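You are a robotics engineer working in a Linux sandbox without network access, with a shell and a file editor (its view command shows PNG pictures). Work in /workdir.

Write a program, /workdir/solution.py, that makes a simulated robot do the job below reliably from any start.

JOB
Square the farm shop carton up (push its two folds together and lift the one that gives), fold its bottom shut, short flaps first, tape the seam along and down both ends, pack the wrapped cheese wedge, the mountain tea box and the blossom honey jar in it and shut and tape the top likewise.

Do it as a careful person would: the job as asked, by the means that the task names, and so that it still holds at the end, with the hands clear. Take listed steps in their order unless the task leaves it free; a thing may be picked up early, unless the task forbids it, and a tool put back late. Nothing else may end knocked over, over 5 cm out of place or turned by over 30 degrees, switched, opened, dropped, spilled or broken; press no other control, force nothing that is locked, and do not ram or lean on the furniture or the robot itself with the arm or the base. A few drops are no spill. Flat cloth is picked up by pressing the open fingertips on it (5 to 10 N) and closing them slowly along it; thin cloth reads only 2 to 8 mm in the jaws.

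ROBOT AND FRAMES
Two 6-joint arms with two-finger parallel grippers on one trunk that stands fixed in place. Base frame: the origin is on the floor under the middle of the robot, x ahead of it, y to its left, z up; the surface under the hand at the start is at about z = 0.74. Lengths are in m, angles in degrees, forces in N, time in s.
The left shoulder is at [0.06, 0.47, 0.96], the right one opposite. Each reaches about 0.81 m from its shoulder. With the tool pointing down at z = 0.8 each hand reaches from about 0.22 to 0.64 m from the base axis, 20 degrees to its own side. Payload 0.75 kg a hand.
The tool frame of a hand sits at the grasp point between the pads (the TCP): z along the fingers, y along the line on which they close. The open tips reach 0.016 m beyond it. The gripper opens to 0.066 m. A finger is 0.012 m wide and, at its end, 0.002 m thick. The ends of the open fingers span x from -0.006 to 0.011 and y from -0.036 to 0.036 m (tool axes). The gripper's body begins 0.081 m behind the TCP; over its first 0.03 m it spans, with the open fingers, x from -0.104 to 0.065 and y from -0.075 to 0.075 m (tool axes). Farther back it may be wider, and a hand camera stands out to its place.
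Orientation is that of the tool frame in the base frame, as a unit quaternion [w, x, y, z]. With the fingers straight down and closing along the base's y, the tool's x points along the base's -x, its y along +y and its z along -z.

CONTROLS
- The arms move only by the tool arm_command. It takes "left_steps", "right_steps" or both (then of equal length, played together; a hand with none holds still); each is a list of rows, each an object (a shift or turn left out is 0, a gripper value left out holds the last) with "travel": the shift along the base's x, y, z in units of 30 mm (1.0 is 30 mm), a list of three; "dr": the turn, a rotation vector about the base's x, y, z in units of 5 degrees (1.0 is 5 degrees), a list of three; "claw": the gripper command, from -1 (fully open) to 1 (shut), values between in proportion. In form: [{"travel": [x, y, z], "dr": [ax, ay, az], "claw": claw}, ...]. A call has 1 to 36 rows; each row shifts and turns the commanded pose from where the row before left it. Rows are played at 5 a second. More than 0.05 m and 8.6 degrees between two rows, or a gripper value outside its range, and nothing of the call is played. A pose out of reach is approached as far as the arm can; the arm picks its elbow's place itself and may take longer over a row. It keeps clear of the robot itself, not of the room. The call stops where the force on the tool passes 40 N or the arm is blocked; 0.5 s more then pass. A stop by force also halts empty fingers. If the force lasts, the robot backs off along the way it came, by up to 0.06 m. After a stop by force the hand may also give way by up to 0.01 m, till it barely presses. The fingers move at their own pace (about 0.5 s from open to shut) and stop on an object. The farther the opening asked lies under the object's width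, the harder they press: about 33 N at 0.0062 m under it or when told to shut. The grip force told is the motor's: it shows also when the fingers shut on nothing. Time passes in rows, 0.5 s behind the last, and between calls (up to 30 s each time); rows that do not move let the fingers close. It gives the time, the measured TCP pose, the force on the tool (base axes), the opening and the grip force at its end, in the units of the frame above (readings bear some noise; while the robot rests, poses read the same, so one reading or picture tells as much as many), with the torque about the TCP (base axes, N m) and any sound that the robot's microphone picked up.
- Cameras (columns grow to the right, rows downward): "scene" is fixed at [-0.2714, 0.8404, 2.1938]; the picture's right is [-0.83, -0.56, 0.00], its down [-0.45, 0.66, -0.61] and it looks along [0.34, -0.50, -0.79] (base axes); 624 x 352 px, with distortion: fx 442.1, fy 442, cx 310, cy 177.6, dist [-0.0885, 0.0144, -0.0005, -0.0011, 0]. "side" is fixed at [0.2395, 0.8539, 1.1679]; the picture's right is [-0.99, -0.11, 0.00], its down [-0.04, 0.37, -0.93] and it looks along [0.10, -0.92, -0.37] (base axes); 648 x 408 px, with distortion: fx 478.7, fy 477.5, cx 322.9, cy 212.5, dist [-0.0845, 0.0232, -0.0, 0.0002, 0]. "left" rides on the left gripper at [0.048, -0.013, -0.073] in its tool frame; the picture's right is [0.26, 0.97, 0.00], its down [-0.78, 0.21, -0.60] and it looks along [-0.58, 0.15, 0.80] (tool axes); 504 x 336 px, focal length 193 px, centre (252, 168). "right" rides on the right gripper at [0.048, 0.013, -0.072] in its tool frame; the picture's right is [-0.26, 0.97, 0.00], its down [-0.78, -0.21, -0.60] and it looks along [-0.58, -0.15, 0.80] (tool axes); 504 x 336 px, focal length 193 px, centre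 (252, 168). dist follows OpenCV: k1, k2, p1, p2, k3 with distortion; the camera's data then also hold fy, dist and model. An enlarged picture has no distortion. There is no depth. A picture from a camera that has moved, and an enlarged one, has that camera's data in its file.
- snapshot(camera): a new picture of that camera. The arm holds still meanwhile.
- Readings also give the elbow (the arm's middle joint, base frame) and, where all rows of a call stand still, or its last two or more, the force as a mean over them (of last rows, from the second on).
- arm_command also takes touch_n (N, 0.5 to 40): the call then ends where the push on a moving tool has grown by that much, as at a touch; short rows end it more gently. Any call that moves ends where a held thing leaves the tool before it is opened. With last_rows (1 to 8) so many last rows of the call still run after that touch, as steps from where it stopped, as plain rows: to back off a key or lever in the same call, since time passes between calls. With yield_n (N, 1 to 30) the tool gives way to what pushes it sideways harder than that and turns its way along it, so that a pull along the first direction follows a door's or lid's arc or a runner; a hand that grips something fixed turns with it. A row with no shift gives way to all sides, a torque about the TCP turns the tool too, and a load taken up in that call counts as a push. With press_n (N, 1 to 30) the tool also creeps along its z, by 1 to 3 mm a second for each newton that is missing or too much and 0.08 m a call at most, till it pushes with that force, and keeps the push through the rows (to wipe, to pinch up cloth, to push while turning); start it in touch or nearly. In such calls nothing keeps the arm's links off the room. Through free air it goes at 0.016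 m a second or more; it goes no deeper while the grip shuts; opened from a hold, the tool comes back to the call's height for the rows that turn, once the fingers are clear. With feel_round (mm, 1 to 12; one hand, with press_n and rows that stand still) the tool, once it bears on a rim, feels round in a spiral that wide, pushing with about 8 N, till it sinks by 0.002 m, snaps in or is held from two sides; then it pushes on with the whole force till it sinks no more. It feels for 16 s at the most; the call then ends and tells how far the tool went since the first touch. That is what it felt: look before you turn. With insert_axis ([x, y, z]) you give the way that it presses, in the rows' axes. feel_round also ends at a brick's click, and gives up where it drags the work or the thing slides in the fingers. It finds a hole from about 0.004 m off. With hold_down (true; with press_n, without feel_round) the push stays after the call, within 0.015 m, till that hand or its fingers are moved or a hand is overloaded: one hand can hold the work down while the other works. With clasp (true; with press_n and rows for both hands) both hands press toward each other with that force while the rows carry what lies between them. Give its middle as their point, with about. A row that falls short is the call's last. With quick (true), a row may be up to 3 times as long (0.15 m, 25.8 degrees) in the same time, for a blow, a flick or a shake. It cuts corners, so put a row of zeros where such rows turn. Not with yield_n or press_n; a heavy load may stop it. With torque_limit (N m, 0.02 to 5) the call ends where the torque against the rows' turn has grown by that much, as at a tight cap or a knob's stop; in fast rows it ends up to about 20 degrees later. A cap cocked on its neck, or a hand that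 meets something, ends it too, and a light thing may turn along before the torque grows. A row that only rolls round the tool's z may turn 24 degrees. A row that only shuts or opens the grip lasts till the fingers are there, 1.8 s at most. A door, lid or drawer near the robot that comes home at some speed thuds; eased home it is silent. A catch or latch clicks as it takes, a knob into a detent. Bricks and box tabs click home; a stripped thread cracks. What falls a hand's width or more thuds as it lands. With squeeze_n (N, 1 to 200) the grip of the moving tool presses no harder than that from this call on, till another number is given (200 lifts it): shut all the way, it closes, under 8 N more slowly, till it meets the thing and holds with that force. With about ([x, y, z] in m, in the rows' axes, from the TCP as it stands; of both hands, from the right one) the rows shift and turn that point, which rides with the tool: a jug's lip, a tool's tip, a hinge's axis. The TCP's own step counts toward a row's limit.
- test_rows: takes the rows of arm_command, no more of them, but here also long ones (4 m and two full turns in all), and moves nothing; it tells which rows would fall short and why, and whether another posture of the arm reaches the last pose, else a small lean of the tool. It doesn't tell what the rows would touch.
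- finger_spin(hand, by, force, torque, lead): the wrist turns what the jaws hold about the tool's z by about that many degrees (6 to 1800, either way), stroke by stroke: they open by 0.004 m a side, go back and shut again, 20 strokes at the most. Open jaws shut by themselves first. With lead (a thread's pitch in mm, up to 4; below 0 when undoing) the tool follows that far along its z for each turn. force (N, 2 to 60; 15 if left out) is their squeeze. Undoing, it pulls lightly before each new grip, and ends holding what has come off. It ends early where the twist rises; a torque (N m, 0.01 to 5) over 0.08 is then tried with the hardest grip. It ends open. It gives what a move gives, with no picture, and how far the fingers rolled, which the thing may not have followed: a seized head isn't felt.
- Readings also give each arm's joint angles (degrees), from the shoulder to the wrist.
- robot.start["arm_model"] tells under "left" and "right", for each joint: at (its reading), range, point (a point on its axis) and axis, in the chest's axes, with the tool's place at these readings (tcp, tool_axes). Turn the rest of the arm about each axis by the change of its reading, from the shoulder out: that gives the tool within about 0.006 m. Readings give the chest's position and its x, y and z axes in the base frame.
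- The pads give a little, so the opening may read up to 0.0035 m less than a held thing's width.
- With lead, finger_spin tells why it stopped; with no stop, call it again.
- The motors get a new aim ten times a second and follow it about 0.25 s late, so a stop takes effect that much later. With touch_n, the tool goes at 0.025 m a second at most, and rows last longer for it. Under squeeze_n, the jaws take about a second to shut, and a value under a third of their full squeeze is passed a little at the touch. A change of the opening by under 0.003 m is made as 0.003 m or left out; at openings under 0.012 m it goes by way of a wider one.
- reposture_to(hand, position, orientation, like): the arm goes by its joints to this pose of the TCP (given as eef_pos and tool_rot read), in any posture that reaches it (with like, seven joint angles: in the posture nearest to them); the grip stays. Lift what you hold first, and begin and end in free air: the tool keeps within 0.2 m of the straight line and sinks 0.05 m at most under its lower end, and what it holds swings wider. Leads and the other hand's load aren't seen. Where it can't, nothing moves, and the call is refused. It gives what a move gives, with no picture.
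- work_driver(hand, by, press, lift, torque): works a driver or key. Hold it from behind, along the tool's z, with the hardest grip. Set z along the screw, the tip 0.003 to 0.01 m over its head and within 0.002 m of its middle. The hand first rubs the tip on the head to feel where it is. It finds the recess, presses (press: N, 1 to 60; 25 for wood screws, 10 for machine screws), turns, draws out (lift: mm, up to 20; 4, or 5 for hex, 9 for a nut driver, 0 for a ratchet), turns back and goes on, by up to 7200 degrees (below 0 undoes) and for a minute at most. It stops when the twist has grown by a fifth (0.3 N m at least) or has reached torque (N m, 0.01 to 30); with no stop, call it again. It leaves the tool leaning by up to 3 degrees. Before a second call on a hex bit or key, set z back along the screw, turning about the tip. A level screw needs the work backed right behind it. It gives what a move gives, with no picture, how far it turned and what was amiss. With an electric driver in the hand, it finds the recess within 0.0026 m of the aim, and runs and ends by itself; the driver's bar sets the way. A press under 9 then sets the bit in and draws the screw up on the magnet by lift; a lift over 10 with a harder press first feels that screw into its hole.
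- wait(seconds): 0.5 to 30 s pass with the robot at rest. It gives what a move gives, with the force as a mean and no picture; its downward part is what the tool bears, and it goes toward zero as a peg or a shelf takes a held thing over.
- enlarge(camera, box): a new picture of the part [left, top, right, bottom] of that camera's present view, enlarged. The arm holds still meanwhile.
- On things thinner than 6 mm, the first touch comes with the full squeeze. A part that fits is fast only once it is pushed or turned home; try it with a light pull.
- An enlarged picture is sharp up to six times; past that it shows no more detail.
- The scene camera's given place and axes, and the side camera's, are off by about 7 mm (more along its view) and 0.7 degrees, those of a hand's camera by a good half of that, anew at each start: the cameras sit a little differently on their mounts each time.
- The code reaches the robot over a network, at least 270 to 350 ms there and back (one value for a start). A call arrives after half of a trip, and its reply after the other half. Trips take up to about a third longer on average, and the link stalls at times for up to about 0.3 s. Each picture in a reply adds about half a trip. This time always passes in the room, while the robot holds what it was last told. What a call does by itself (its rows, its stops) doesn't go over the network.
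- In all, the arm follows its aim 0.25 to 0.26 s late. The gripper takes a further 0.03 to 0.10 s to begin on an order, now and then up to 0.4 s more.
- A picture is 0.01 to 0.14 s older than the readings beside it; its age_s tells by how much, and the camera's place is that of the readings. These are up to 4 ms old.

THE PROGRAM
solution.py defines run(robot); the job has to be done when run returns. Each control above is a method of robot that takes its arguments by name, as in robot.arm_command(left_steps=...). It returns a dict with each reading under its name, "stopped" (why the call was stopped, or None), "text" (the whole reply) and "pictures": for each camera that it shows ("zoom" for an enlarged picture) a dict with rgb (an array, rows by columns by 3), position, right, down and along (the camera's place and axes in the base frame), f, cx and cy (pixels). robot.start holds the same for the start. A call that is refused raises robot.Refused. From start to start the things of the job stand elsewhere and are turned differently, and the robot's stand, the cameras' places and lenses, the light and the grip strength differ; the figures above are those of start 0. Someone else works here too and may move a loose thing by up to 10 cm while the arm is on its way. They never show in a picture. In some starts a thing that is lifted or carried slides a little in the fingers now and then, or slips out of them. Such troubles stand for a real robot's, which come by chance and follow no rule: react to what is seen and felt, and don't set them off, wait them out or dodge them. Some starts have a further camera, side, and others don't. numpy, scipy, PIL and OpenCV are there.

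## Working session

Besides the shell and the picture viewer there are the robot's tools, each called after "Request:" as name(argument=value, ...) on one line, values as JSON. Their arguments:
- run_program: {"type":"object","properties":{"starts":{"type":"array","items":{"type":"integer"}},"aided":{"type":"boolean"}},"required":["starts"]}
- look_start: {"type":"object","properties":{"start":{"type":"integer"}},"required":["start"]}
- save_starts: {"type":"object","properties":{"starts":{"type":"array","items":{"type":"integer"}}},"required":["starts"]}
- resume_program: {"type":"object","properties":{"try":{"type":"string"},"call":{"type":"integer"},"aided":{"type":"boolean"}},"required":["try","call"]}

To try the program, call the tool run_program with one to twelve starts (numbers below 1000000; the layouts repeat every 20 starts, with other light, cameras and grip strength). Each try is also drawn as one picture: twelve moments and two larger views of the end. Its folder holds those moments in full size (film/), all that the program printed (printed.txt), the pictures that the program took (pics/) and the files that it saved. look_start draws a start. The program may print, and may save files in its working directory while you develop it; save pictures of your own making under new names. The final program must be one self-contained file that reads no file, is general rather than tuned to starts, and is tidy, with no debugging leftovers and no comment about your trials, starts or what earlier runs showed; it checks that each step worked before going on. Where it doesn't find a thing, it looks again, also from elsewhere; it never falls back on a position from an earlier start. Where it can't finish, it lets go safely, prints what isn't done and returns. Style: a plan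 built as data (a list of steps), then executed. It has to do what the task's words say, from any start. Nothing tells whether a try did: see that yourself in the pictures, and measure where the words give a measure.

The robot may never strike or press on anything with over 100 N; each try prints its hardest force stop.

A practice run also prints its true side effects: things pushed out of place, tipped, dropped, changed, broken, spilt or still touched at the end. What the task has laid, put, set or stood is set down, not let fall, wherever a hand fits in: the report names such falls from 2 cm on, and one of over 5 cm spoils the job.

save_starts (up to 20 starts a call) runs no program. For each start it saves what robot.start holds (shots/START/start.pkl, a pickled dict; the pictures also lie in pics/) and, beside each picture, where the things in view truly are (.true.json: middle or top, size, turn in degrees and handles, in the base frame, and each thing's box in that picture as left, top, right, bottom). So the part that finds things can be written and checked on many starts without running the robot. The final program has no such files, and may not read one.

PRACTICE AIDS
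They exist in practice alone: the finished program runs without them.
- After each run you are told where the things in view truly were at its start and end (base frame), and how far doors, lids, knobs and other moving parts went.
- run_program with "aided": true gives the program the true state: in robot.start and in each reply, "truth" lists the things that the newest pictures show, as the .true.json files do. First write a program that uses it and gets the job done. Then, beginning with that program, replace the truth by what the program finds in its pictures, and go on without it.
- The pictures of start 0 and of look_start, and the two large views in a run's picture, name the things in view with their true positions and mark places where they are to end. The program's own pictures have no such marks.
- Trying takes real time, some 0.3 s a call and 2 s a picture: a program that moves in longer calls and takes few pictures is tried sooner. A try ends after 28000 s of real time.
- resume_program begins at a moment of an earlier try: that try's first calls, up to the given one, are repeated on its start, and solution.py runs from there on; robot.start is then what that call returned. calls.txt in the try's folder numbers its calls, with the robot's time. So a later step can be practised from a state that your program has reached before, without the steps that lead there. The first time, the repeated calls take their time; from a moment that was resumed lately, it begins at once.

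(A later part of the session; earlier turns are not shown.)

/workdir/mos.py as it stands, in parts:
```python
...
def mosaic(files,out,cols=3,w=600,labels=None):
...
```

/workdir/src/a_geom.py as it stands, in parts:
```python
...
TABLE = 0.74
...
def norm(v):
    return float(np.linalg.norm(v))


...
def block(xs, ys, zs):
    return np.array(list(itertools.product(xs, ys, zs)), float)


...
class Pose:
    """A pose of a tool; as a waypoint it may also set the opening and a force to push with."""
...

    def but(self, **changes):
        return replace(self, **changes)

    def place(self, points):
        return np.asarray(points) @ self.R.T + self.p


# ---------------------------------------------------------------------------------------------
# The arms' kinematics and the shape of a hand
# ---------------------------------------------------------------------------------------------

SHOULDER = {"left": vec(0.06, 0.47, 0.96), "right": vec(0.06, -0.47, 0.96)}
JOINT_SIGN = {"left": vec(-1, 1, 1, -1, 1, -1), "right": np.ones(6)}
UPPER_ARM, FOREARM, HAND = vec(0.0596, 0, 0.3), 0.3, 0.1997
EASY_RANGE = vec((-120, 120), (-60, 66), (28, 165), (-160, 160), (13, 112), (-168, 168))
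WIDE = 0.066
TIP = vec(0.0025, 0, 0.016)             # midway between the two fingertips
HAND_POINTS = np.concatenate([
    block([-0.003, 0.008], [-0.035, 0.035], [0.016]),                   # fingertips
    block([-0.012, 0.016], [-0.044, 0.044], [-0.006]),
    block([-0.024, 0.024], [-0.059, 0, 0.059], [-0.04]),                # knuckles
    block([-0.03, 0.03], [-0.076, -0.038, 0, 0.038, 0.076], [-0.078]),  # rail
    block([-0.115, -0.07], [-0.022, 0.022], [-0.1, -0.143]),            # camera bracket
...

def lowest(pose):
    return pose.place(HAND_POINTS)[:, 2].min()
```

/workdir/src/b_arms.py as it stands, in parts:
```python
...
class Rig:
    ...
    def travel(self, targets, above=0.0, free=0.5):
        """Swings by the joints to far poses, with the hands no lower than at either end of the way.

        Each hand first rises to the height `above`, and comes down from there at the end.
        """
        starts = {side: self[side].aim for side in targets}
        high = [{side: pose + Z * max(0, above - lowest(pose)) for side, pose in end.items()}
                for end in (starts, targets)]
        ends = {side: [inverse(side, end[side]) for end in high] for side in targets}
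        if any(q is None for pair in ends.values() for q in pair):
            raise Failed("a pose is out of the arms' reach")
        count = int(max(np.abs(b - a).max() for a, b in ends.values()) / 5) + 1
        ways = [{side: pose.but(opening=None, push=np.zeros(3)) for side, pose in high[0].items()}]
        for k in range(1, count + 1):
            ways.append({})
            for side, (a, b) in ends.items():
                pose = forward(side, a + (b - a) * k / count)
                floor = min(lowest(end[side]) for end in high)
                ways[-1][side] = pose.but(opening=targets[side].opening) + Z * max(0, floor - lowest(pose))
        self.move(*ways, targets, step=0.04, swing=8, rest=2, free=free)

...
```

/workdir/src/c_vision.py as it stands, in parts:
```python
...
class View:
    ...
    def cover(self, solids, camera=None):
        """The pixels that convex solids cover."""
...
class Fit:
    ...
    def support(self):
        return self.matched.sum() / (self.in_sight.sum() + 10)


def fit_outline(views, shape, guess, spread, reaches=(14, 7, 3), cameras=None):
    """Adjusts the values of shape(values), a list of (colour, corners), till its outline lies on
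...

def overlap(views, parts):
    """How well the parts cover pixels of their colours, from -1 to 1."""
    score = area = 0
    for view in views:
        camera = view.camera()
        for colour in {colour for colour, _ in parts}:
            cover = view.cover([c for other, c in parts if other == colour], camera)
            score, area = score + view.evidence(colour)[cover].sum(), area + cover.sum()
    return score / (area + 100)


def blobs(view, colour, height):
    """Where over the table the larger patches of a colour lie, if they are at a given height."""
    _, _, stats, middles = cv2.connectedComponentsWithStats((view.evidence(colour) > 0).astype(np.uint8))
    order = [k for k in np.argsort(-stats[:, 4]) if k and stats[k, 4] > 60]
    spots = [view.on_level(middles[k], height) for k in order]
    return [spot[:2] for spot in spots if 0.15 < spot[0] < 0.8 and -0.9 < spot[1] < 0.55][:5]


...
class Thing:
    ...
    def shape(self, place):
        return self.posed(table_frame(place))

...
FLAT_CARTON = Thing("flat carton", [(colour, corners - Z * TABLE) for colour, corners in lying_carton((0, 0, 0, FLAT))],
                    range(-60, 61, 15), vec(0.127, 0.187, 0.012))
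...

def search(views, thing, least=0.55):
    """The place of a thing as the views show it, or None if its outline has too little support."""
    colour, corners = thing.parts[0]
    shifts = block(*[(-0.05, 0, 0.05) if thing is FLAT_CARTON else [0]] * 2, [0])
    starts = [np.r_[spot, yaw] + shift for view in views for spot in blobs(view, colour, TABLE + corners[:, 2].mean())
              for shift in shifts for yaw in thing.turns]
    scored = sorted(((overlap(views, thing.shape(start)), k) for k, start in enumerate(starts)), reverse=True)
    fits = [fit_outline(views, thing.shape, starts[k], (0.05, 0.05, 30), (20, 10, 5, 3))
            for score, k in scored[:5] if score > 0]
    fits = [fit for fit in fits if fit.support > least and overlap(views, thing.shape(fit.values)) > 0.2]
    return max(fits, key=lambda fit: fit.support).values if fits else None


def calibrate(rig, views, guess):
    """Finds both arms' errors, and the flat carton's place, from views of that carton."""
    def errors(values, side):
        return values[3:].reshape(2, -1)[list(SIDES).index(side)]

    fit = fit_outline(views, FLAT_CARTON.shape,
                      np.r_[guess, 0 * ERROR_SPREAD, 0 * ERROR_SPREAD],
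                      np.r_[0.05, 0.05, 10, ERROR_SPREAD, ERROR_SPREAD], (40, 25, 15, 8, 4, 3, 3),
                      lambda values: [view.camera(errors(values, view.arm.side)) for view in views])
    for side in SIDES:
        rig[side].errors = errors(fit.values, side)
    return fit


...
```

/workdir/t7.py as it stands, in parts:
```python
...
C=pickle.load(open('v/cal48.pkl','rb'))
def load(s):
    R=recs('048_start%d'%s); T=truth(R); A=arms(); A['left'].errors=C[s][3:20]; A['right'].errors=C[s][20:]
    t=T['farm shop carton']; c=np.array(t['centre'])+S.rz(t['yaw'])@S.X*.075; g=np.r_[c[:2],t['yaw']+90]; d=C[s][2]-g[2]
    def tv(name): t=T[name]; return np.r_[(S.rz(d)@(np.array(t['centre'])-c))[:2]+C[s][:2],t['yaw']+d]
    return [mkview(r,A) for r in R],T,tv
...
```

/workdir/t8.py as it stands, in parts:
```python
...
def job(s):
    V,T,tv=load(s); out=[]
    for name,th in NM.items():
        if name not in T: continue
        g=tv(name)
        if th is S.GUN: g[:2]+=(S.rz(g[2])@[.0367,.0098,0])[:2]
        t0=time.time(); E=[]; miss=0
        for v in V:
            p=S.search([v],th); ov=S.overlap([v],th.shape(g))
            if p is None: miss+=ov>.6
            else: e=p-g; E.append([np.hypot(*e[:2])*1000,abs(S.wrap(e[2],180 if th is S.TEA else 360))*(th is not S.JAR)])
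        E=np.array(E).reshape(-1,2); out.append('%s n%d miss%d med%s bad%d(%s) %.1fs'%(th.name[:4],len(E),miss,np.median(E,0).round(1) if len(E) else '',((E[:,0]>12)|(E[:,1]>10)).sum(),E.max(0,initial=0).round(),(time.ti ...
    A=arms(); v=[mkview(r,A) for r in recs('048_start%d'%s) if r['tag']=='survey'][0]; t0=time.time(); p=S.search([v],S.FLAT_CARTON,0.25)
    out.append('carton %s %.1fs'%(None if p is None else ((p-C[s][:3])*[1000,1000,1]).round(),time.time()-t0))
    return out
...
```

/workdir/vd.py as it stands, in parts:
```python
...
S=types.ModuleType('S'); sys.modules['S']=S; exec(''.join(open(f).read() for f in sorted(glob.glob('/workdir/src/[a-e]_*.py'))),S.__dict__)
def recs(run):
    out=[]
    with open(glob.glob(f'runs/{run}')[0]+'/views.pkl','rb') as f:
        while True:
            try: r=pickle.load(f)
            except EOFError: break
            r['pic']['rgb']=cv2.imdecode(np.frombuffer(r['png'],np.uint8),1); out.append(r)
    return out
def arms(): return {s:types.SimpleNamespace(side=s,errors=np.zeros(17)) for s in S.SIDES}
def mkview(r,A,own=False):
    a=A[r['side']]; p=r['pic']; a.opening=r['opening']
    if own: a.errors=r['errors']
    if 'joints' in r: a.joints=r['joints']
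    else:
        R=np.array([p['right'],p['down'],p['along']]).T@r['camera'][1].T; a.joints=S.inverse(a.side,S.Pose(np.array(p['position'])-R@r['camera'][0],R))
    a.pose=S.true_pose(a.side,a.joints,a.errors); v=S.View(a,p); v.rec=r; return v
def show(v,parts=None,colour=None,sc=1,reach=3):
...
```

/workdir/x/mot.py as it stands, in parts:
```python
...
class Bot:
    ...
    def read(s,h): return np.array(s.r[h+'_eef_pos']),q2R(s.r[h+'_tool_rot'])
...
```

View /workdir/v/a.png

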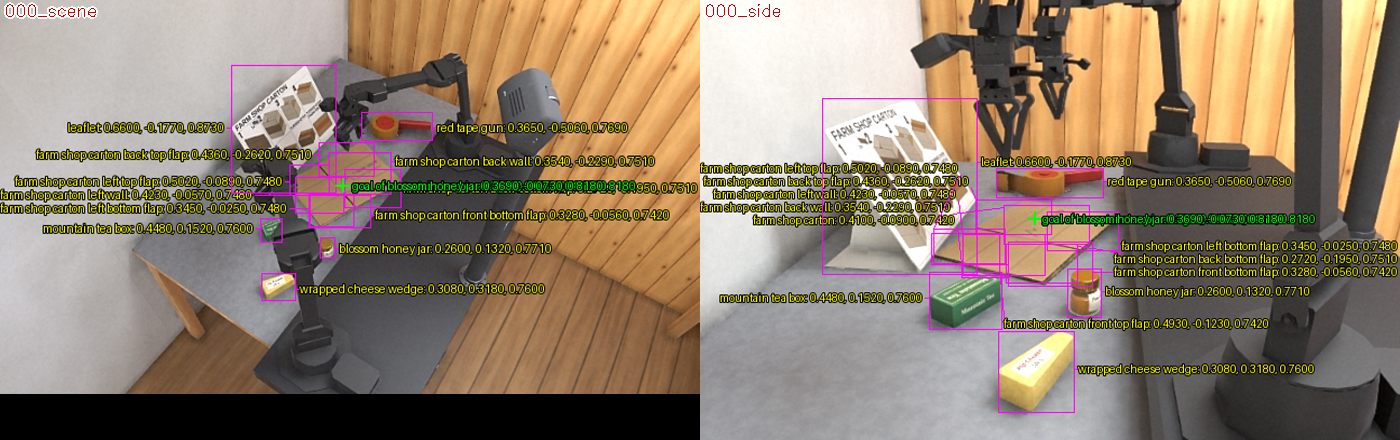

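```bash
cd /workdir; python3 - <<'E'
import pickle
d=pickle.load(open('shots/10/start.pkl','rb'))
for s in('left','right'):
    m=d['arm_model'][s]; print(s,[j['range'] for j in m['joints']] if 'joints' in m else m)
E
python3 - <<'E'
import re
p='/workdir/src/a_geom.py'; s=open(p).read()
s=s.replace('''    def but(self, **changes):''','''    def __matmul__(self, inner):
        return replace(inner, p=self.place(inner.p), R=self.R @ inner.R)

    def but(self, **changes):''')
s=s.replace('''        return np.asarray(points) @ self.R.T + self.p
''','''        return np.asarray(points) @ self.R.T + self.p

    def back(self, distance):
        return self + self.R[:, 2] * -distance

    @property
    def inverted(self):
        return Pose(-self.p @ self.R, self.R.T)
''')
s=s.replace('''def lowest(pose):
    return pose.place(HAND_POINTS)[:, 2].min()
''','''def lowest(pose):
    return pose.place(HAND_POINTS)[:, 2].min()


def raised(side, pose, height):
    """The pose lifted till no part of the hand is below a height, and drawn in to stay in reach."""
    pose = pose + Z * max(0, height - lowest(pose))
    outward = (pose.back(HAND).p - SHOULDER[side]) * (1, 1, 0)
    rise = pose.back(HAND).p[2] - SHOULDER[side][2]
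    return pose + outward * min(0, np.sqrt(max(STRETCH ** 2 - rise ** 2, 0)) / norm(outward) - 1)
''')
s=s.replace('''WIDE = 0.066
''','''STRETCH = 0.6                           # the farthest that a wrist gets from its shoulder
WIDE = 0.066
''')
open(p,'w').write(s)
p='/workdir/src/b_arms.py'; s=open(p).read()
s=s.replace('''        high = [{side: pose + Z * max(0, above - lowest(pose)) for side, pose in end.items()}
                for end in (starts, targets)]''','''        high = [{side: raised(side, pose, above) for side, pose in end.items()} for end in (starts, targets)]''')
s=s.replace('''                ways[-1][side] = pose.but(opening=targets[side].opening) + Z * max(0, floor - lowest(pose))''','''                ways[-1][side] = raised(side, pose.but(opening=targets[side].opening), floor)''')
open(p,'w').write(s)
p='/workdir/src/c_vision.py'; s=open(p).read()
a=s.index('def search('); b=s.index('def calibrate(')
s=s[:a]+'''def likely_places(views, thing):
    """Rough places of a thing, by how well it would cover patches of its colour, the best first."""
    colour, corners = thing.parts[0]
    shifts = block(*[(-0.05, 0, 0.05) if thing is FLAT_CARTON else [0]] * 2, [0])
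    places = [np.r_[spot, yaw] + shift for spot in blobs(views[0], colour, TABLE + corners[:, 2].mean())
              for shift in shifts for yaw in thing.turns]
    scores = np.array([overlap(views, thing.shape(place)) for place in places])
    return [places[k] for k in np.argsort(-scores)[:5] if scores[k] > 0]


def search(views, thing):
    """The place of a thing as the views show it, or None if its outline has too little support."""
    fits = [fit_outline(views, thing.shape, place, (0.05, 0.05, 30), (20, 10, 5, 3))
            for place in likely_places(views, thing)]
    fits = [fit for fit in fits if fit.support > 0.55
            and min(overlap(views, [part]) for part in thing.shape(fit.values)[:3:2]) > 0.2]
    return max(fits, key=lambda fit: (3 * fit.matched - fit.in_sight).sum()).values if fits else None


'''+s[b:]
open(p,'w').write(s)
E
sed -i 's/p=S.search(\[v\],S.FLAT_CARTON,0.25)/p=S.likely_places([v],S.FLAT_CARTON)[0]/' t8.py; time python3 t8.py
```

```text
left {'at': [50.43, 8.51, 0.0, 74.55, 0.03, 97.93, 50.19], 'range': [[-175.0, 175.0], [-104.0, 70.0], [0.0, 0.0], [2.0, 178.0], [-175.0, 175.0], [-105.0, 126.0], [-175.0, 175.0]], 'point': [[0.06, 0.47, -0.0481], [0.06, 0.47, 0.0], [0.06, 0.47, 0.0], [0.1258, 0.3904, 0.2879], [0.2523, 0.2374, 0.3121], [0.3155, 0.1608, 0.3242], [0.3143, 0.1622, 0.2194]], 'axis': [[0.0, 0.0, -1.0], [0.7709, 0.637, 0.0], [0.0, 0.0, 0.0], [0.7709, 0.637, 0.0], [-0.6323, 0.7652, -0.1209], [0.7709, 0.637, -0.0005], [0.0113, -0.0129, 0.9999]], 'slides': [False, False, False, False, False, False, False], 'tcp': [0.3133, 0.1634, 0.1244], 'tool_axes': [[-0.9999, 0.0035, 0.0105], [0.0036, 0.9999, 0.0129], [-0.0105, 0.0129, -0.9999]]}
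right {'at': [52.18, 17.97, 0.0, 80.83, 0.0, 82.12, 51.93], 'range': [[-175.0, 175.0], [-104.0, 70.0], [0.0, 0.0], [2.0, 178.0], [-175.0, 175.0], [-105.0, 126.0], [-175.0, 175.0]], 'point': [[0.06, -0.47, -0.048], [0.06, -0.47, 0.0], [0.06, -0.47, 0.0], [0.1515, -0.3521, 0.267], [0.2727, -0.196, 0.2364], [0.3333, -0.118, 0.2211], [0.3323, -0.1193, 0.1164]], 'axis': [[0.0, 0.0, 1.0], [-0.7899, 0.6132, 0.0], [0.0, 0.0, 0.0], [-0.7899, 0.6132, 0.0], [0.606, 0.7806, -0.1529], [-0.7899, 0.6132, 0.0001], [-0.0099, -0.0126, -0.9999]], 'slides': [False, False, False, False, False, False, False], 'tcp': [0.3314, -0.1205, 0.0214], 'tool_axes': [[-1.0, -0.0035, 0.0091], [-0.0036, 0.9999, -0.0125], [-0.0091, -0.0126, -0.9999]]}
0 chee n3 miss1 med[1.7 0.1] bad0([2. 0.]) 0.0s | tea  n11 miss3 med[2.  0.8] bad0([8. 2.]) 0.0s | hone n7 miss0 med[3.6 0. ] bad0([9. 0.]) 0.0s | tape n9 miss3 med[1.  2.1] bad4([22. 53.]) 0.1s | carton [-66. -29. -38.] 0.4s
1 chee n7 miss2 med[3.8 0.8] bad0([6. 2.]) 0.0s | tea  n20 miss4 med[2.5 0.4] bad0([5. 6.]) 0.0s | hone n5 miss0 med[6. 0.] bad0([8. 0.]) 0.0s | tape n14 miss1 med[2.3 1.6] bad2([  3. 110.]) 0.1s | carton [-33.  29.   5.] 0.4s
2 chee n4 miss0 med[1.9 0.2] bad0([3. 1.]) 0.0s | tea  n20 miss3 med[2.5 0.5] bad0([6. 3.]) 0.0s | hone n13 miss4 med[4.1 0. ] bad0([5. 0.]) 0.0s | tape n6 miss0 med[1.6 1.5] bad1([ 4. 71.]) 0.1s | carton [ 38. -21.  -7.] 0.4s
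3 chee n14 miss1 med[1.6 0.2] bad0([4. 1.]) 0.0s | tea  n7 miss1 med[0.8 0.4] bad0([5. 1.]) 0.0s | hone n9 miss0 med[2.9 0. ] bad0([5. 0.]) 0.0s | tape n11 miss0 med[3.9 1.2] bad0([11.  4.]) 0.1s | carton [-52. -27. -47.] 0.4s
4 chee n9 miss0 med[2.  0.5] bad0([4. 1.]) 0.0s | tea  n11 miss4 med[1.9 0.5] bad0([4. 4.]) 0.0s | hone n2 miss1 med[4.4 0. ] bad0([6. 0.]) 0.0s | tape n6 miss3 med[3.5 1.4] bad1([  4. 109.]) 0.1s | carton [-26. -24.   8.] 0.4s
5 chee n10 miss0 med[2.7 0.2] bad0([4. 1.]) 0.0s | tea  n15 miss0 med[3.6 0.4] bad0([8. 4.]) 0.0s | hone n11 miss2 med[3.5 0. ] bad0([6. 0.]) 0.0s | tape n5 miss1 med[3.9 1.4] bad0([5. 2.]) 0.1s | carton [-26. -19.   3.] 0.4s
6 chee n4 miss1 med[2.1 0.5] bad0([4. 1.]) 0.0s | tea  n19 miss3 med[1.9 0.5] bad0([5. 2.]) 0.0s | hone n5 miss2 med[2.7 0. ] bad0([7. 0.]) 0.0s | tape n9 miss0 med[1.2 2.3] bad1([12. 55.]) 0.1s | carton [ 10.  -4. -11.] 0.4s
7 chee n9 miss0 med[1.5 0.6] bad0([4. 2.]) 0.0s | tea  n13 miss0 med[2.2 0.9] bad0([10.  4.]) 0.0s | hone n10 miss1 med[3.8 0. ] bad0([7. 0.]) 0.0s | tape n7 miss0 med[1.9 1.3] bad0([4. 3.]) 0.1s | carton [-70. -14. -59.] 0.4s
8 chee n15 miss1 med[1.3 0.3] bad1([  3. 166.]) 0.0s | tea  n17 miss0 med[1.8 0.7] bad0([5. 3.]) 0.0s | hone n8 miss2 med[2.4 0. ] bad0([5. 0.]) 0.0s | tape n5 miss2 med[2.  2.4] bad0([4. 3.]) 0.1s | carton [-32.  36.  -7.] 0.4s
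9 chee n8 miss0 med[1.  0.6] bad0([2. 4.]) 0.0s | tea  n21 miss4 med[1.2 0.5] bad0([3. 7.]) 0.0s | hone n8 miss0 med[3.7 0. ] bad0([7. 0.]) 0.0s | tape n9 miss0 med[0.9 1.8] bad0([3. 5.]) 0.1s | carton [-42.   8.  15.] 0.4s
10 chee n3 miss0 med[2.4 0.3] bad0([3. 1.]) 0.0s | tea  n15 miss2 med[2.5 1.2] bad1([ 6. 11.]) 0.0s | hone n13 miss1 med[4.3 0. ] bad0([9. 0.]) 0.0s | tape n13 miss0 med[2.  1.3] bad0([11.  5.]) 0.1s | carton [-74. -57. -60.] 0.4s
11 chee n9 miss0 med[1.8 1. ] bad0([3. 3.]) 0.0s | tea  n11 miss2 med[4.4 0.4] bad0([6. 2.]) 0.0s | hone n8 miss1 med[5.7 0. ] bad1([12.  0.]) 0.0s | tape n6 miss0 med[5.4 2.1] bad0([10.  3.]) 0.1s | carton [-43.  10.  -1.] 0.4s
real	0m44.223s
user	1m23.161s
sys	0m1.016s
```

```bash
cd /workdir; cat > t9.py <<'E'
from t7 import *
ims=[]
for s in (0,3,7,10):
    A=arms(); R=recs('048_start%d'%s); v=[mkview(r,A) for r in R if r['tag']=='survey'][0]; p=S.likely_places([v],S.FLAT_CARTON)[0]
    ims.append(show(v,S.FLAT_CARTON.shape(p),'card')); print(s,p,C[s][:3],S.overlap([v],S.FLAT_CARTON.shape(p)),S.overlap([v],S.FLAT_CARTON.shape(C[s][:3])))
    V=[mkview(r,A) for r in R if r['tag']=='cal'][::2]
    t=time.time(); print('   multi',S.likely_places([v]+V,S.FLAT_CARTON)[0],time.time()-t)
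mosaic(ims,'v/a.png',2,600)
E
python3 t9.py
```

```text
0 [  0.31  -0.19 -60.  ] [  0.38  -0.16 -21.76] 0.8084109689983683 0.8390328992738632
   multi [  0.36  -0.19 -30.  ] 5.480075120925903
3 [  0.32  -0.3  -60.  ] [  0.37  -0.27 -12.61] 0.9223204529651337 0.8535390734330117
   multi [  0.37  -0.3  -15.  ] 5.518412113189697
7 [  0.31  -0.22 -60.  ] [ 0.38 -0.21 -0.87] 0.9039262653613831 0.8403595670519171
   multi [ 0.36 -0.17  0.  ] 5.272666931152344
10 [  0.31  -0.25 -60.  ] [ 0.38 -0.2   0.25] 0.9711085522872396 0.7319473626009068
   multi [ 0.41 -0.2   0.  ] 5.5279552936553955
```

View /workdir/v/a.png

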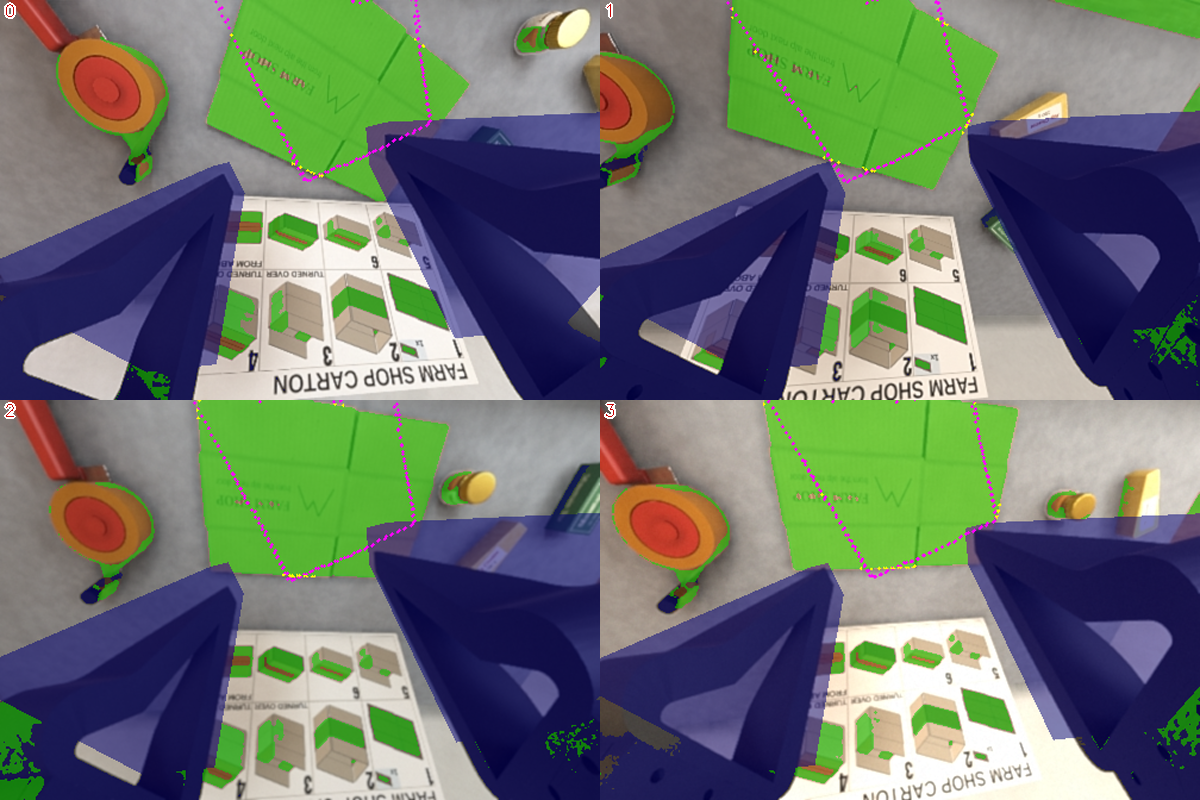

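```bash
cd /workdir; python3 - <<'E'
p='/workdir/src/c_vision.py'; s=open(p).read()
a=s.index('def overlap('); b=s.index('def blobs(')
s=s[:a]+'''def covered(views, parts):
    """The evidence for the parts' colours in all the pixels that they cover."""
    return np.concatenate([view.evidence(colour)[view.cover([c for other, c in parts if other == colour])]
                           for view in views for colour in {colour for colour, _ in parts}])


def overlap(views, parts):
    evidence = covered(views, parts)
    return evidence.sum() / (evidence.size + 100)


'''+s[b:]
s=s.replace("scores = np.array([overlap(views, thing.shape(place)) for place in places])","scores = np.array([covered(views, thing.shape(place)).sum() for place in places])")
open(p,'w').write(s)
E
time python3 t8.py
```

```text
0 chee n3 miss1 med[1.7 0.1] bad0([2. 0.]) 0.0s | tea  n11 miss3 med[2.  0.8] bad0([8. 2.]) 0.0s | hone n7 miss0 med[3.6 0. ] bad0([9. 0.]) 0.0s | tape n9 miss3 med[1.  2.1] bad4([22. 53.]) 0.1s | carton [-16. -29.  -8.] 0.3s
1 chee n7 miss2 med[3.8 0.8] bad0([6. 2.]) 0.0s | tea  n20 miss4 med[2.5 0.3] bad0([5. 6.]) 0.0s | hone n5 miss0 med[6. 0.] bad0([8. 0.]) 0.0s | tape n14 miss1 med[2.3 1.6] bad2([  3. 110.]) 0.1s | carton [ 17.  29. -10.] 0.3s
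2 chee n4 miss0 med[1.9 0.2] bad0([3. 1.]) 0.0s | tea  n20 miss3 med[2.7 0.5] bad0([6. 3.]) 0.0s | hone n13 miss4 med[4.1 0. ] bad0([5. 0.]) 0.0s | tape n6 miss0 med[1.6 1.5] bad1([ 4. 82.]) 0.1s | carton [ 38. -21.  -7.] 0.3s
3 chee n14 miss1 med[1.6 0.2] bad0([4. 1.]) 0.0s | tea  n7 miss1 med[0.8 0.4] bad0([5. 1.]) 0.0s | hone n9 miss0 med[2.9 0. ] bad0([5. 0.]) 0.0s | tape n11 miss0 med[3.9 1.2] bad0([11.  4.]) 0.1s | carton [ -2. -27.  -2.] 0.3s
4 chee n9 miss0 med[2.  0.5] bad0([4. 1.]) 0.0s | tea  n11 miss4 med[1.9 0.5] bad0([4. 4.]) 0.0s | hone n2 miss1 med[4.4 0. ] bad0([6. 0.]) 0.0s | tape n6 miss3 med[3.5 1.4] bad1([  4. 109.]) 0.0s | carton [-26. -24.   8.] 0.3s
5 chee n10 miss0 med[2.7 0.2] bad0([4. 1.]) 0.0s | tea  n15 miss0 med[3.6 0.4] bad0([8. 4.]) 0.0s | hone n11 miss2 med[3.5 0. ] bad0([6. 0.]) 0.0s | tape n5 miss1 med[3.9 1.4] bad0([5. 2.]) 0.1s | carton [-26. -19.   3.] 0.4s
6 chee n4 miss1 med[2.1 0.5] bad0([4. 1.]) 0.0s | tea  n19 miss3 med[1.9 0.5] bad0([5. 2.]) 0.0s | hone n5 miss2 med[2.7 0. ] bad0([7. 0.]) 0.0s | tape n9 miss0 med[1.2 2.3] bad1([12. 55.]) 0.1s | carton [ 10.  -4. -11.] 0.3s
7 chee n9 miss0 med[1.5 0.6] bad0([4. 2.]) 0.0s | tea  n13 miss0 med[2.2 0.9] bad0([10.  4.]) 0.0s | hone n10 miss1 med[3.8 0. ] bad0([7. 0.]) 0.0s | tape n7 miss0 med[1.9 1.3] bad0([4. 3.]) 0.1s | carton [-20. -14. -14.] 0.3s
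8 chee n15 miss1 med[1.3 0.3] bad1([  3. 166.]) 0.0s | tea  n17 miss0 med[1.8 0.7] bad0([5. 3.]) 0.0s | hone n8 miss2 med[2.4 0. ] bad0([5. 0.]) 0.0s | tape n5 miss2 med[2.  2.4] bad0([4. 3.]) 0.1s | carton [-32.  36.   8.] 0.3s
9 chee n8 miss0 med[1.  0.6] bad0([2. 4.]) 0.0s | tea  n21 miss4 med[1.2 0.5] bad0([3. 4.]) 0.0s | hone n8 miss0 med[3.7 0. ] bad0([7. 0.]) 0.0s | tape n9 miss0 med[0.9 1.8] bad0([3. 5.]) 0.1s | carton [ 8.  8. -0.] 0.3s
10 chee n3 miss0 med[2.4 0.3] bad0([3. 1.]) 0.0s | tea  n15 miss2 med[2.5 0.6] bad1([ 7. 13.]) 0.0s | hone n13 miss1 med[4.3 0. ] bad0([9. 0.]) 0.0s | tape n13 miss0 med[2.  1.3] bad0([11.  5.]) 0.1s | carton [-24. -57.  -0.] 0.3s
11 chee n9 miss0 med[1.8 1. ] bad0([3. 3.]) 0.0s | tea  n11 miss2 med[4.4 0.4] bad0([6. 2.]) 0.0s | hone n8 miss1 med[5.7 0. ] bad1([12.  0.]) 0.0s | tape n6 miss0 med[5.4 2.1] bad0([10.  3.]) 0.1s | carton [ 7. 10. -1.] 0.3s
real	0m39.905s
user	1m15.784s
sys	0m0.874s
```

```bash
cd /workdir; for r in 039 040 041; do echo == $r; cut -c1-190 runs/${r}_start10/log.txt | grep -v '^#' | head -48; done; cat clr.py | head -40
```

```text
== 039
 c227 r [ 0.157 -0.028  1.078] e [-1.  -3.1 -2.9] [-1.5 -0.6  0.7] F [-0. -1.  2.] w 0.0217 q [ 93  -8 115 -68  41  17]
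   mean [0.36, 0.06, 2.94] heard: rip
   gun c228 roller [ 0.286 -0.05   0.93 ] grip [-0.052 -0.018 -0.02 ] rel [  1. -47.  -1.] M [0.19, -0.23, 0.24] w 0.0217 []
 c230 r [ 0.126 -0.027  1.064] e [ 0.1 -3.2 -5.6] [-2.5 -0.8  0.8] F [ 1. -0.  3.] w 0.0217 q [100  -5 117 -77  48  27]
   mean [1.52, -0.05, 2.96] heard: rip
   gun c231 roller [ 0.269 -0.051  0.929] grip [-0.052 -0.018 -0.019] rel [  0. -47.  -1.] M [0.08, -0.25, 0.29] w 0.0217 []
 c234 r [ 0.08  -0.032  1.005] e [15.4 -7.3  7.8] [-0.9 -1.8 -1.6] F [ 0. -0.  1.] w 0.0217 q [ 113   10  123 -100   70   50]
   mean [0.57, 0.29, 0.63] 
   gun c235 roller [ 0.262 -0.056  0.93 ] grip [-0.053 -0.021 -0.018] rel [  1. -47.  -1.] M [-0.09, 0.42, 0.1] w 0.0217 []
 c237 r [ 0.065 -0.031  0.948] e [ 8.4 -4.8 15.1] [-3.6 -6.7  0.5] F [-0. -2.  6.] w 0.0231 q [ 116   21  124 -107   76   55]
   mean [0.07, -1.82, 5.71] 
   gun c238 roller [ 0.261 -0.059  0.929] grip [-0.053 -0.02  -0.018] rel [  0. -44.  -8.] M [-0.24, -0.82, 0.14] w 0.0231 []
 c241 r [ 0.166 -0.028  1.072] e [ 8.  -1.4 24.8] [-0.2 -7.2  3.4] F [-0. -0.  2.] w 0.0274 q [ 85 -10 116 -49  28   8]
   mean None 
   gun c242 roller [ 0.295 -0.085  0.933] grip [-0.052 -0.016 -0.02 ] rel [ -7. -31. -20.] M [-0.54, -1.29, -0.24] w 0.0274 []
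 c244 r [ 0.116 -0.024  1.147] e [-3.   0.8  6.9] [ 0.2 -0.  -0.1] F [ 0.  2. -9.] w 0.0196 q [ 94 -15 113 -60  30  37]
 c245 r [ 0.264 -0.283  1.176] e [-0.3 -2.3 10.2] [ 0.6 -0.5 -0.5] F [ 5.  2. -0.] w 0.0196 q [   7  -41  124 -124  -69   92]
 c246 l [ 0.189 -0.017  0.979] e [-0.9  2.9 -1.5] [ 0.8  0.2 -0.3] F [-2.  9. -2.] w 0.066 q [-80  20  81  12  65 -84]
== 040
 c232 r [ 0.06  -0.027  0.992] e [ 2.8 -3.9  8.6] [ 0.  -0.2  0. ] F [-0.  1.  1.] w 0.0217 q [ 116   12  122 -100   70   53]
   mean [0.3, 0.87, -0.25]
   gun c233 roller [ 0.238 -0.045  0.906] grip [-0.053 -0.02  -0.017] rel [  0. -46.   1.] M [-0.17, 0.57, 0.09] w 0.0217 []
 c234 r [ 0.065 -0.028  0.99 ] e [ 1.3 -3.3  8.1] [ 0.7 -0.  -0. ] F [-3.  3. -4.] w 0.0217 q [ 115   12  123 -102   70   54]
   mean [-3.15, 3.81, -4.13]
   gun c235 roller [ 0.244 -0.045  0.906] grip [-0.053 -0.021 -0.018] rel [  0. -46.   1.] M [0.08, 0.46, -0.23] w 0.0217 []
 c236 r [ 0.065 -0.028  0.99 ] e [ 1.  -3.7  8.4] [0.6 0.1 0.3] F [-2.  1. -1.] w 0.0217 q [ 115   12  123 -102   70   53]
   mean [-2.24, 0.87, -0.57]
   gun c237 roller [ 0.244 -0.043  0.906] grip [-0.053 -0.021 -0.017] rel [  1. -46.   2.] M [-0.04, 0.66, -0.06] w 0.0217 []
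 c238 r [ 0.065 -0.029  0.99 ] e [ 1.7 -3.7  8.8] [ 0.9  0.1 -0.1] F [-3. -0.  0.] w 0.0217 q [ 115   12  123 -102   70   53]
   mean [-2.37, 0.1, 0.02]
   gun c239 roller [ 0.244 -0.045  0.905] grip [-0.053 -0.021 -0.017] rel [  0. -46.   3.] M [-0.08, 0.86, 0.14] w 0.0217 []
 c240 r [ 0.066 -0.029  0.989] e [ 3.1 -4.4  8.5] [1.  0.1 0. ] F [-4.  1. -0.] w 0.0223 q [ 115   13  124 -103   71   53]
   mean [-3.68, 0.84, -0.06]
   gun c241 roller [ 0.243 -0.046  0.901] grip [-0.053 -0.021 -0.018] rel [ -1. -46.   6.] M [-0.1, 0.92, 0.08] w 0.0223 []
   HEARD : rip
 c242 r [ 0.066 -0.029  0.989] e [ 2.9 -4.9  8.5] [ 1.2  0.1 -0.2] F [-4.  1. -0.] w 0.0228 q [ 115   14  124 -105   73   53]
   mean [-4.31, 0.49, -0.19]
   gun c243 roller [ 0.244 -0.052  0.902] grip [-0.054 -0.022 -0.018] rel [  2. -44.   9.] M [-0.13, 1.06, 0.17] w 0.0228 []
   HEARD : rip
 c244 r [ 0.063 -0.029  0.978] e [ 1.2 -4.8  9. ] [ 1.3  0.1 -0.2] F [-6. -0. -0.] w 0.0228 q [ 115   14  126 -107   71   53]
   mean [-6.44, -0.18, 0.09]
   gun c245 roller [ 0.244 -0.05   0.898] grip [-0.054 -0.022 -0.017] rel [  4. -41.   9.] M [0.18, 0.68, -0.39] w 0.0228 []
 c246 r [ 0.063 -0.03   0.964] e [ 0.9 -4.9  5. ] [ 0.1 -0.3 -0.1] F [-10.   6.  -9.] w 0.0228 q [ 114   14  128 -109   68   53]
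   mean [-9.63, 6.34, -8.72]
   gun c247 roller [ 0.243 -0.045  0.883] grip [-0.053 -0.021 -0.017] rel [  5. -42.  10.] M [0.15, 0.59, -0.34] w 0.0228 []
   HEARD : rip
 c248 r [ 0.064 -0.03   0.957] e [ 0.8 -4.9  8.8] [1.2 0.2 0.2] F [-4. -3. -0.] w 0.0228 q [ 114   15  128 -110   68   54]
   mean [-4.4, -2.11, 0.19]
   gun c249 roller [ 0.245 -0.046  0.877] grip [-0.054 -0.022 -0.017] rel [  4. -42.  10.] M [-0.13, 0.86, 0.11] w 0.0228 []
 c250 r [ 0.063 -0.03   0.95 ] e [ 0.9 -4.8 11.2] [1.  0.  0.2] F [-6.  0.  1.] w 0.0228 q [ 114   17  128 -111   69   56]
   mean [-6.46, 0.63, 0.86]
   gun c251 roller [ 0.243 -0.044  0.869] grip [-0.053 -0.021 -0.018] rel [  4. -42.  10.] M [-0.29, 0.93, -0.03] w 0.0228 []
 c252 r [ 0.103 -0.026  1.001] e [ 1.1 -1.5  5.7] [ 0.7  0.3 -0. ] F [ -3.   2. -12.] w 0.0229 q [104   1 126 -99  46  46]
 c253 r [ 0.128 -0.026  1.027] e [ 1.  -1.2  8.5] [ 0.4  0.1 -0.4] F [ -2.   2. -10.] w 0.0229 q [ 96  -5 123 -85  35  34]
 c254 r [ 0.142 -0.025  1.036] e [ 0.5 -0.2  8.4] [ 0.5  0.2 -0.5] F [ -2.   1. -10.] w 0.0229 q [ 92  -7 121 -74  30  25]
   HEARD : snap
 c255 r [ 0.156 -0.025  1.043] e [-1.1 -0.3  7.7] [ 0.7  0.4 -0.3] F [-2.  2. -8.] w 0.0228 q [ 87  -8 119 -60  25  12]
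 c256 r [ 0.114 -0.024  1.144] e [-0.2  0.4  6.6] [ 0.4  0.2 -0.2] F [ 1.  2. -9.] w 0.0226 q [ 97 -11 105 -51  45  -2]
 c257 r [ 0.263 -0.284  1.176] e [ 3.4 -1.7 11.8] [ 0.5 -0.1 -0.2] F [4. 3. 1.] w 0.0223 q [  16  -41  118   39   70 -104]
 c258 l [ 0.19  -0.017  0.959] e [-0.4  3.1 -1.1] [ 0.8  0.1 -0.1] F [-2. 11. -1.] w 0.066 q [-80  20  83  12  62 -85]
== 041
 c188 l [ 0.297 -0.037  0.933] e [ 6.1 -1.2 14.2] [-1.1 -1.5 -0.2] F [  2. -10.  17.] w 0.0396 q [-75  36  65  30  71  97]
 c189 r [ 0.493 -0.029  1.081] e [ 1.8 -2.8  6.4] [ 0.2 -0.4 -0.2] F [-14. -11. -10.] w 0.0217 q [ 38  32  51  26  66 -65]
   gun c190 roller [ 0.5   -0.051  0.884] grip [-0.052 -0.016 -0.022] rel [  2. -47.   0.] M [0.15, -0.1, -0.15] w 0.0217 []
 c191 r [ 0.488 -0.025  1.078] e [-2.9  0.4  2.9] [-0.  -0.4  1.2] F [-4. -4. -5.] w 0.0217 q [ 38  32  50  28  68 -67]
  d 0 [-5.58, -6.31, -6.51] [2.06, -7.12, 16.77]
   gun c192 roller [ 0.494 -0.046  0.881] grip [-0.051 -0.015 -0.021] rel [  2. -47.  -0.] M [-0.02, -0.41, -0.09] w 0.0217 []
 c193 r [ 0.488 -0.026  1.078] e [-2.7 -0.2  2.5] [-0.2 -1.2  2. ] F [-11.  -9.  -9.] w 0.0221 q [ 37  35  45  29  73 -66]
  d 4 [-10.58, -9.57, -9.9] [2.17, -8.13, 17.09]
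   gun c194 roller [ 0.495 -0.046  0.88 ] grip [-0.052 -0.014 -0.021] rel [  3. -47.  -4.] M [0.15, -0.86, -0.09] w 0.0221 []
   HEARD : rip
 c195 r [ 0.49  -0.027  1.079] e [-0.8 -2.1  3.5] [-0.1 -2.   2.1] F [-11. -11. -10.] w 0.0228 q [ 37  38  40  30  77 -63]
  d 8 [-11.43, -10.6, -11.27] [1.83, -6.62, 16.38]
   gun c196 roller [ 0.496 -0.048  0.88 ] grip [-0.053 -0.014 -0.021] rel [  4. -47.  -6.] M [0.15, -1.0, -0.09] w 0.0228 []
   gun c197 roller [ 0.496 -0.048  0.88 ] grip [-0.053 -0.014 -0.021] rel [  4. -47.  -6.] M [0.15, -1.0, -0.09] w 0.0228 []
 c199 r [ 0.493 -0.029  1.09 ] e [ 2.5 -3.4  2.7] [-0.2 -3.   2.4] F [ 5. -1. -3.] w 0.0229 q [ 36  41  31  30  82 -60]
   gun c200 roller [ 0.495 -0.05   0.892] grip [-0.053 -0.013 -0.021] rel [  4. -47.  -6.] M [-0.22, -0.86, 0.18] w 0.0229 []
   HEARD : rip
 c201 r [ 0.493 -0.028  1.101] e [ 2.3 -2.9  4. ] [-0.1 -2.6  2.6] F [ -9. -10. -11.] w 0.0229 q [ 36  44  23  30  87 -57]
   gun c202 roller [ 0.495 -0.054  0.903] grip [-0.053 -0.012 -0.022] rel [  2. -46.  -8.] M [0.44, -1.02, -0.03] w 0.0229 []
 c203 r [ 0.495 -0.03   1.113] e [ 4.4 -4.7  6.3] [ 0.1 -3.8  2.2] F [ 0. -2. -4.] w 0.0232 q [ 36  48  13  30  91 -54]
   gun c204 roller [ 0.492 -0.071  0.888] grip [-0.083 -0.011 -0.016] rel [ -1. -41.  -4.] M [0.34, -1.14, 0.1] w 0.0232 []
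   HEARD : rip
 c205 r [ 0.479 -0.025  1.14 ] e [-1.9  5.4 -8. ] [-0.7  1.4  0.2] F [18. 15.  4.] w 0.0217 q [ 38  30  45  29  70 -59]
   gun c206 roller [ 0.482 -0.033  0.941] grip [-0.053 -0.015 -0.022] rel [ -1. -46.  -3.] M [-0.07, 0.37, 0.13] w 0.0217 []
   HEARD : rip, rip, rip
 c209 r [ 0.351 -0.024  1.118] e [ 2.8  1.4 -4.8] [-1.7 -0.6  1.3] F [8. 7. 5.] w 0.0223 q [ 54   6  84  12  47 -55]
   gun c210 roller [ 0.414 -0.054  0.93 ] grip [-0.054 -0.014 -0.021] rel [ -2. -44.  -8.] M [-0.13, -0.05, 0.08] w 0.0223 []
import sys; sys.path.insert(0,'x')
from kin import *
from scipy.optimize import minimize
def boxpts(x,y,z,n=9):
    g=np.stack(np.meshgrid(np.linspace(*x,n),np.linspace(*y,n),np.linspace(*z,n)),-1).reshape(-1,3)
    e=(np.isclose(g[:,0,None],x).any(1)*1+np.isclose(g[:,1,None],y).any(1)+np.isclose(g[:,2,None],z).any(1)); return g[e>=1]
def hand(w=0.066):
    P=[boxpts((-.02,.02),(-.076,.076),(-.102,-.076)),boxpts((-.034,.034),(-.05,.05),(-.102,-.095),5),boxpts((-.038,.015),(-.021,.021),(-.135,-.1),5),boxpts((-.115,-.03),(-.022,.022),(-.143,-.1),12)]
    a=np.linspace(0,6.28,16); P+=[np.c_[.032*np.cos(a),.032*np.sin(a),a*0+z] for z in np.linspace(-.135,-.22,12)]
    for z in np.linspace(.016,-.076,12):
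        xs=np.interp(-z,[-.016,.053],[-.003,-.028]),np.interp(-z,[-.016,.053],[.008,.028]); yo=w/2+np.interp(-z,[-.016,.04],[.002,.026])
        P.append(np.array([[x,s*yo,z] for x in xs for s in(1,-1)]))
    return np.concatenate(P)
def slab(P,o,u,v,lu,lv):
    n=np.cross(u,v); D=P-o; a=np.abs(D@u)-lu; b=np.abs(D@v-lv/2)-lv/2; c=np.abs(D@n)-.0015
    q=np.c_[a,b,c]; return (np.linalg.norm(np.maximum(q,0),axis=1)+np.minimum(q.max(1),0)).min()
def clear(P,bl=0,bs=0):
    A=np.array; d=[]
    for s in(1,-1):
        k,m=np.radians(bl),np.radians(bs)
        d+=[slab(P,A([0,s*.0765,.74]),A([1.,0,0]),A([0,0,1.]),.11,.1035),slab(P,A([s*.1115,0,.74]),A([0,1.,0]),A([0,0,1.]),.075,.1)]
        d+=[slab(P,A([0,s*.0765,.8435]),A([1.,0,0]),A([0,s*np.sin(k),np.cos(k)]),.11,.075),slab(P,A([s*.1115,0,.84]),A([0,1.,0]),A([s*np.sin(m),0,np.cos(m)]),.073,.075)]
    return min(d)
H=hand()
def score(x,u,h,bl,bs,L=.12):
    tilt,roll,yaw,v,off=x
    R=Rz(yaw)@Ry(-roll)@Rx(tilt)@Rz(90)@DOWN; p=np.array([u,v,.746+h]); s=1
    I=np.array([[a*L/2+off,b*.026,0] for a in(1,-1) for b in(1,-1)])@(Rz(yaw)@Rz(90)@DOWN).T+p; I[:,2]=.77
    return min(0.075-np.abs(I[:,1]).max(),*[clear(H@R.T+p+[0,0,dz],bl,bs) for dz in(0,.02,.04,.06,.09)])
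if __name__=='__main__':
  from scipy.optimize import differential_evolution as de
  for bl,bs in((0,0),(15,0),(25,0)):
    for u,h,L in((0.052,.034,.12),(0.052,.042,.12),(0,.05,.052)):
        r=de(lambda x:-score([*x[:3],x[3]/1000,x[4]/1000],u,h,bl,bs,L)+1e-5*np.abs(x).sum(),[(-35,35),(0,24),(-20,20),(-30,30),(-8,8)],maxiter=25,popsize=8,seed=1,polish=False)
        print(bl,bs,u,h,r.x.round(0),round(1000*score([*r.x[:3],r.x[3]/1000,r.x[4]/1000],u,h,bl,bs,L),1))
```

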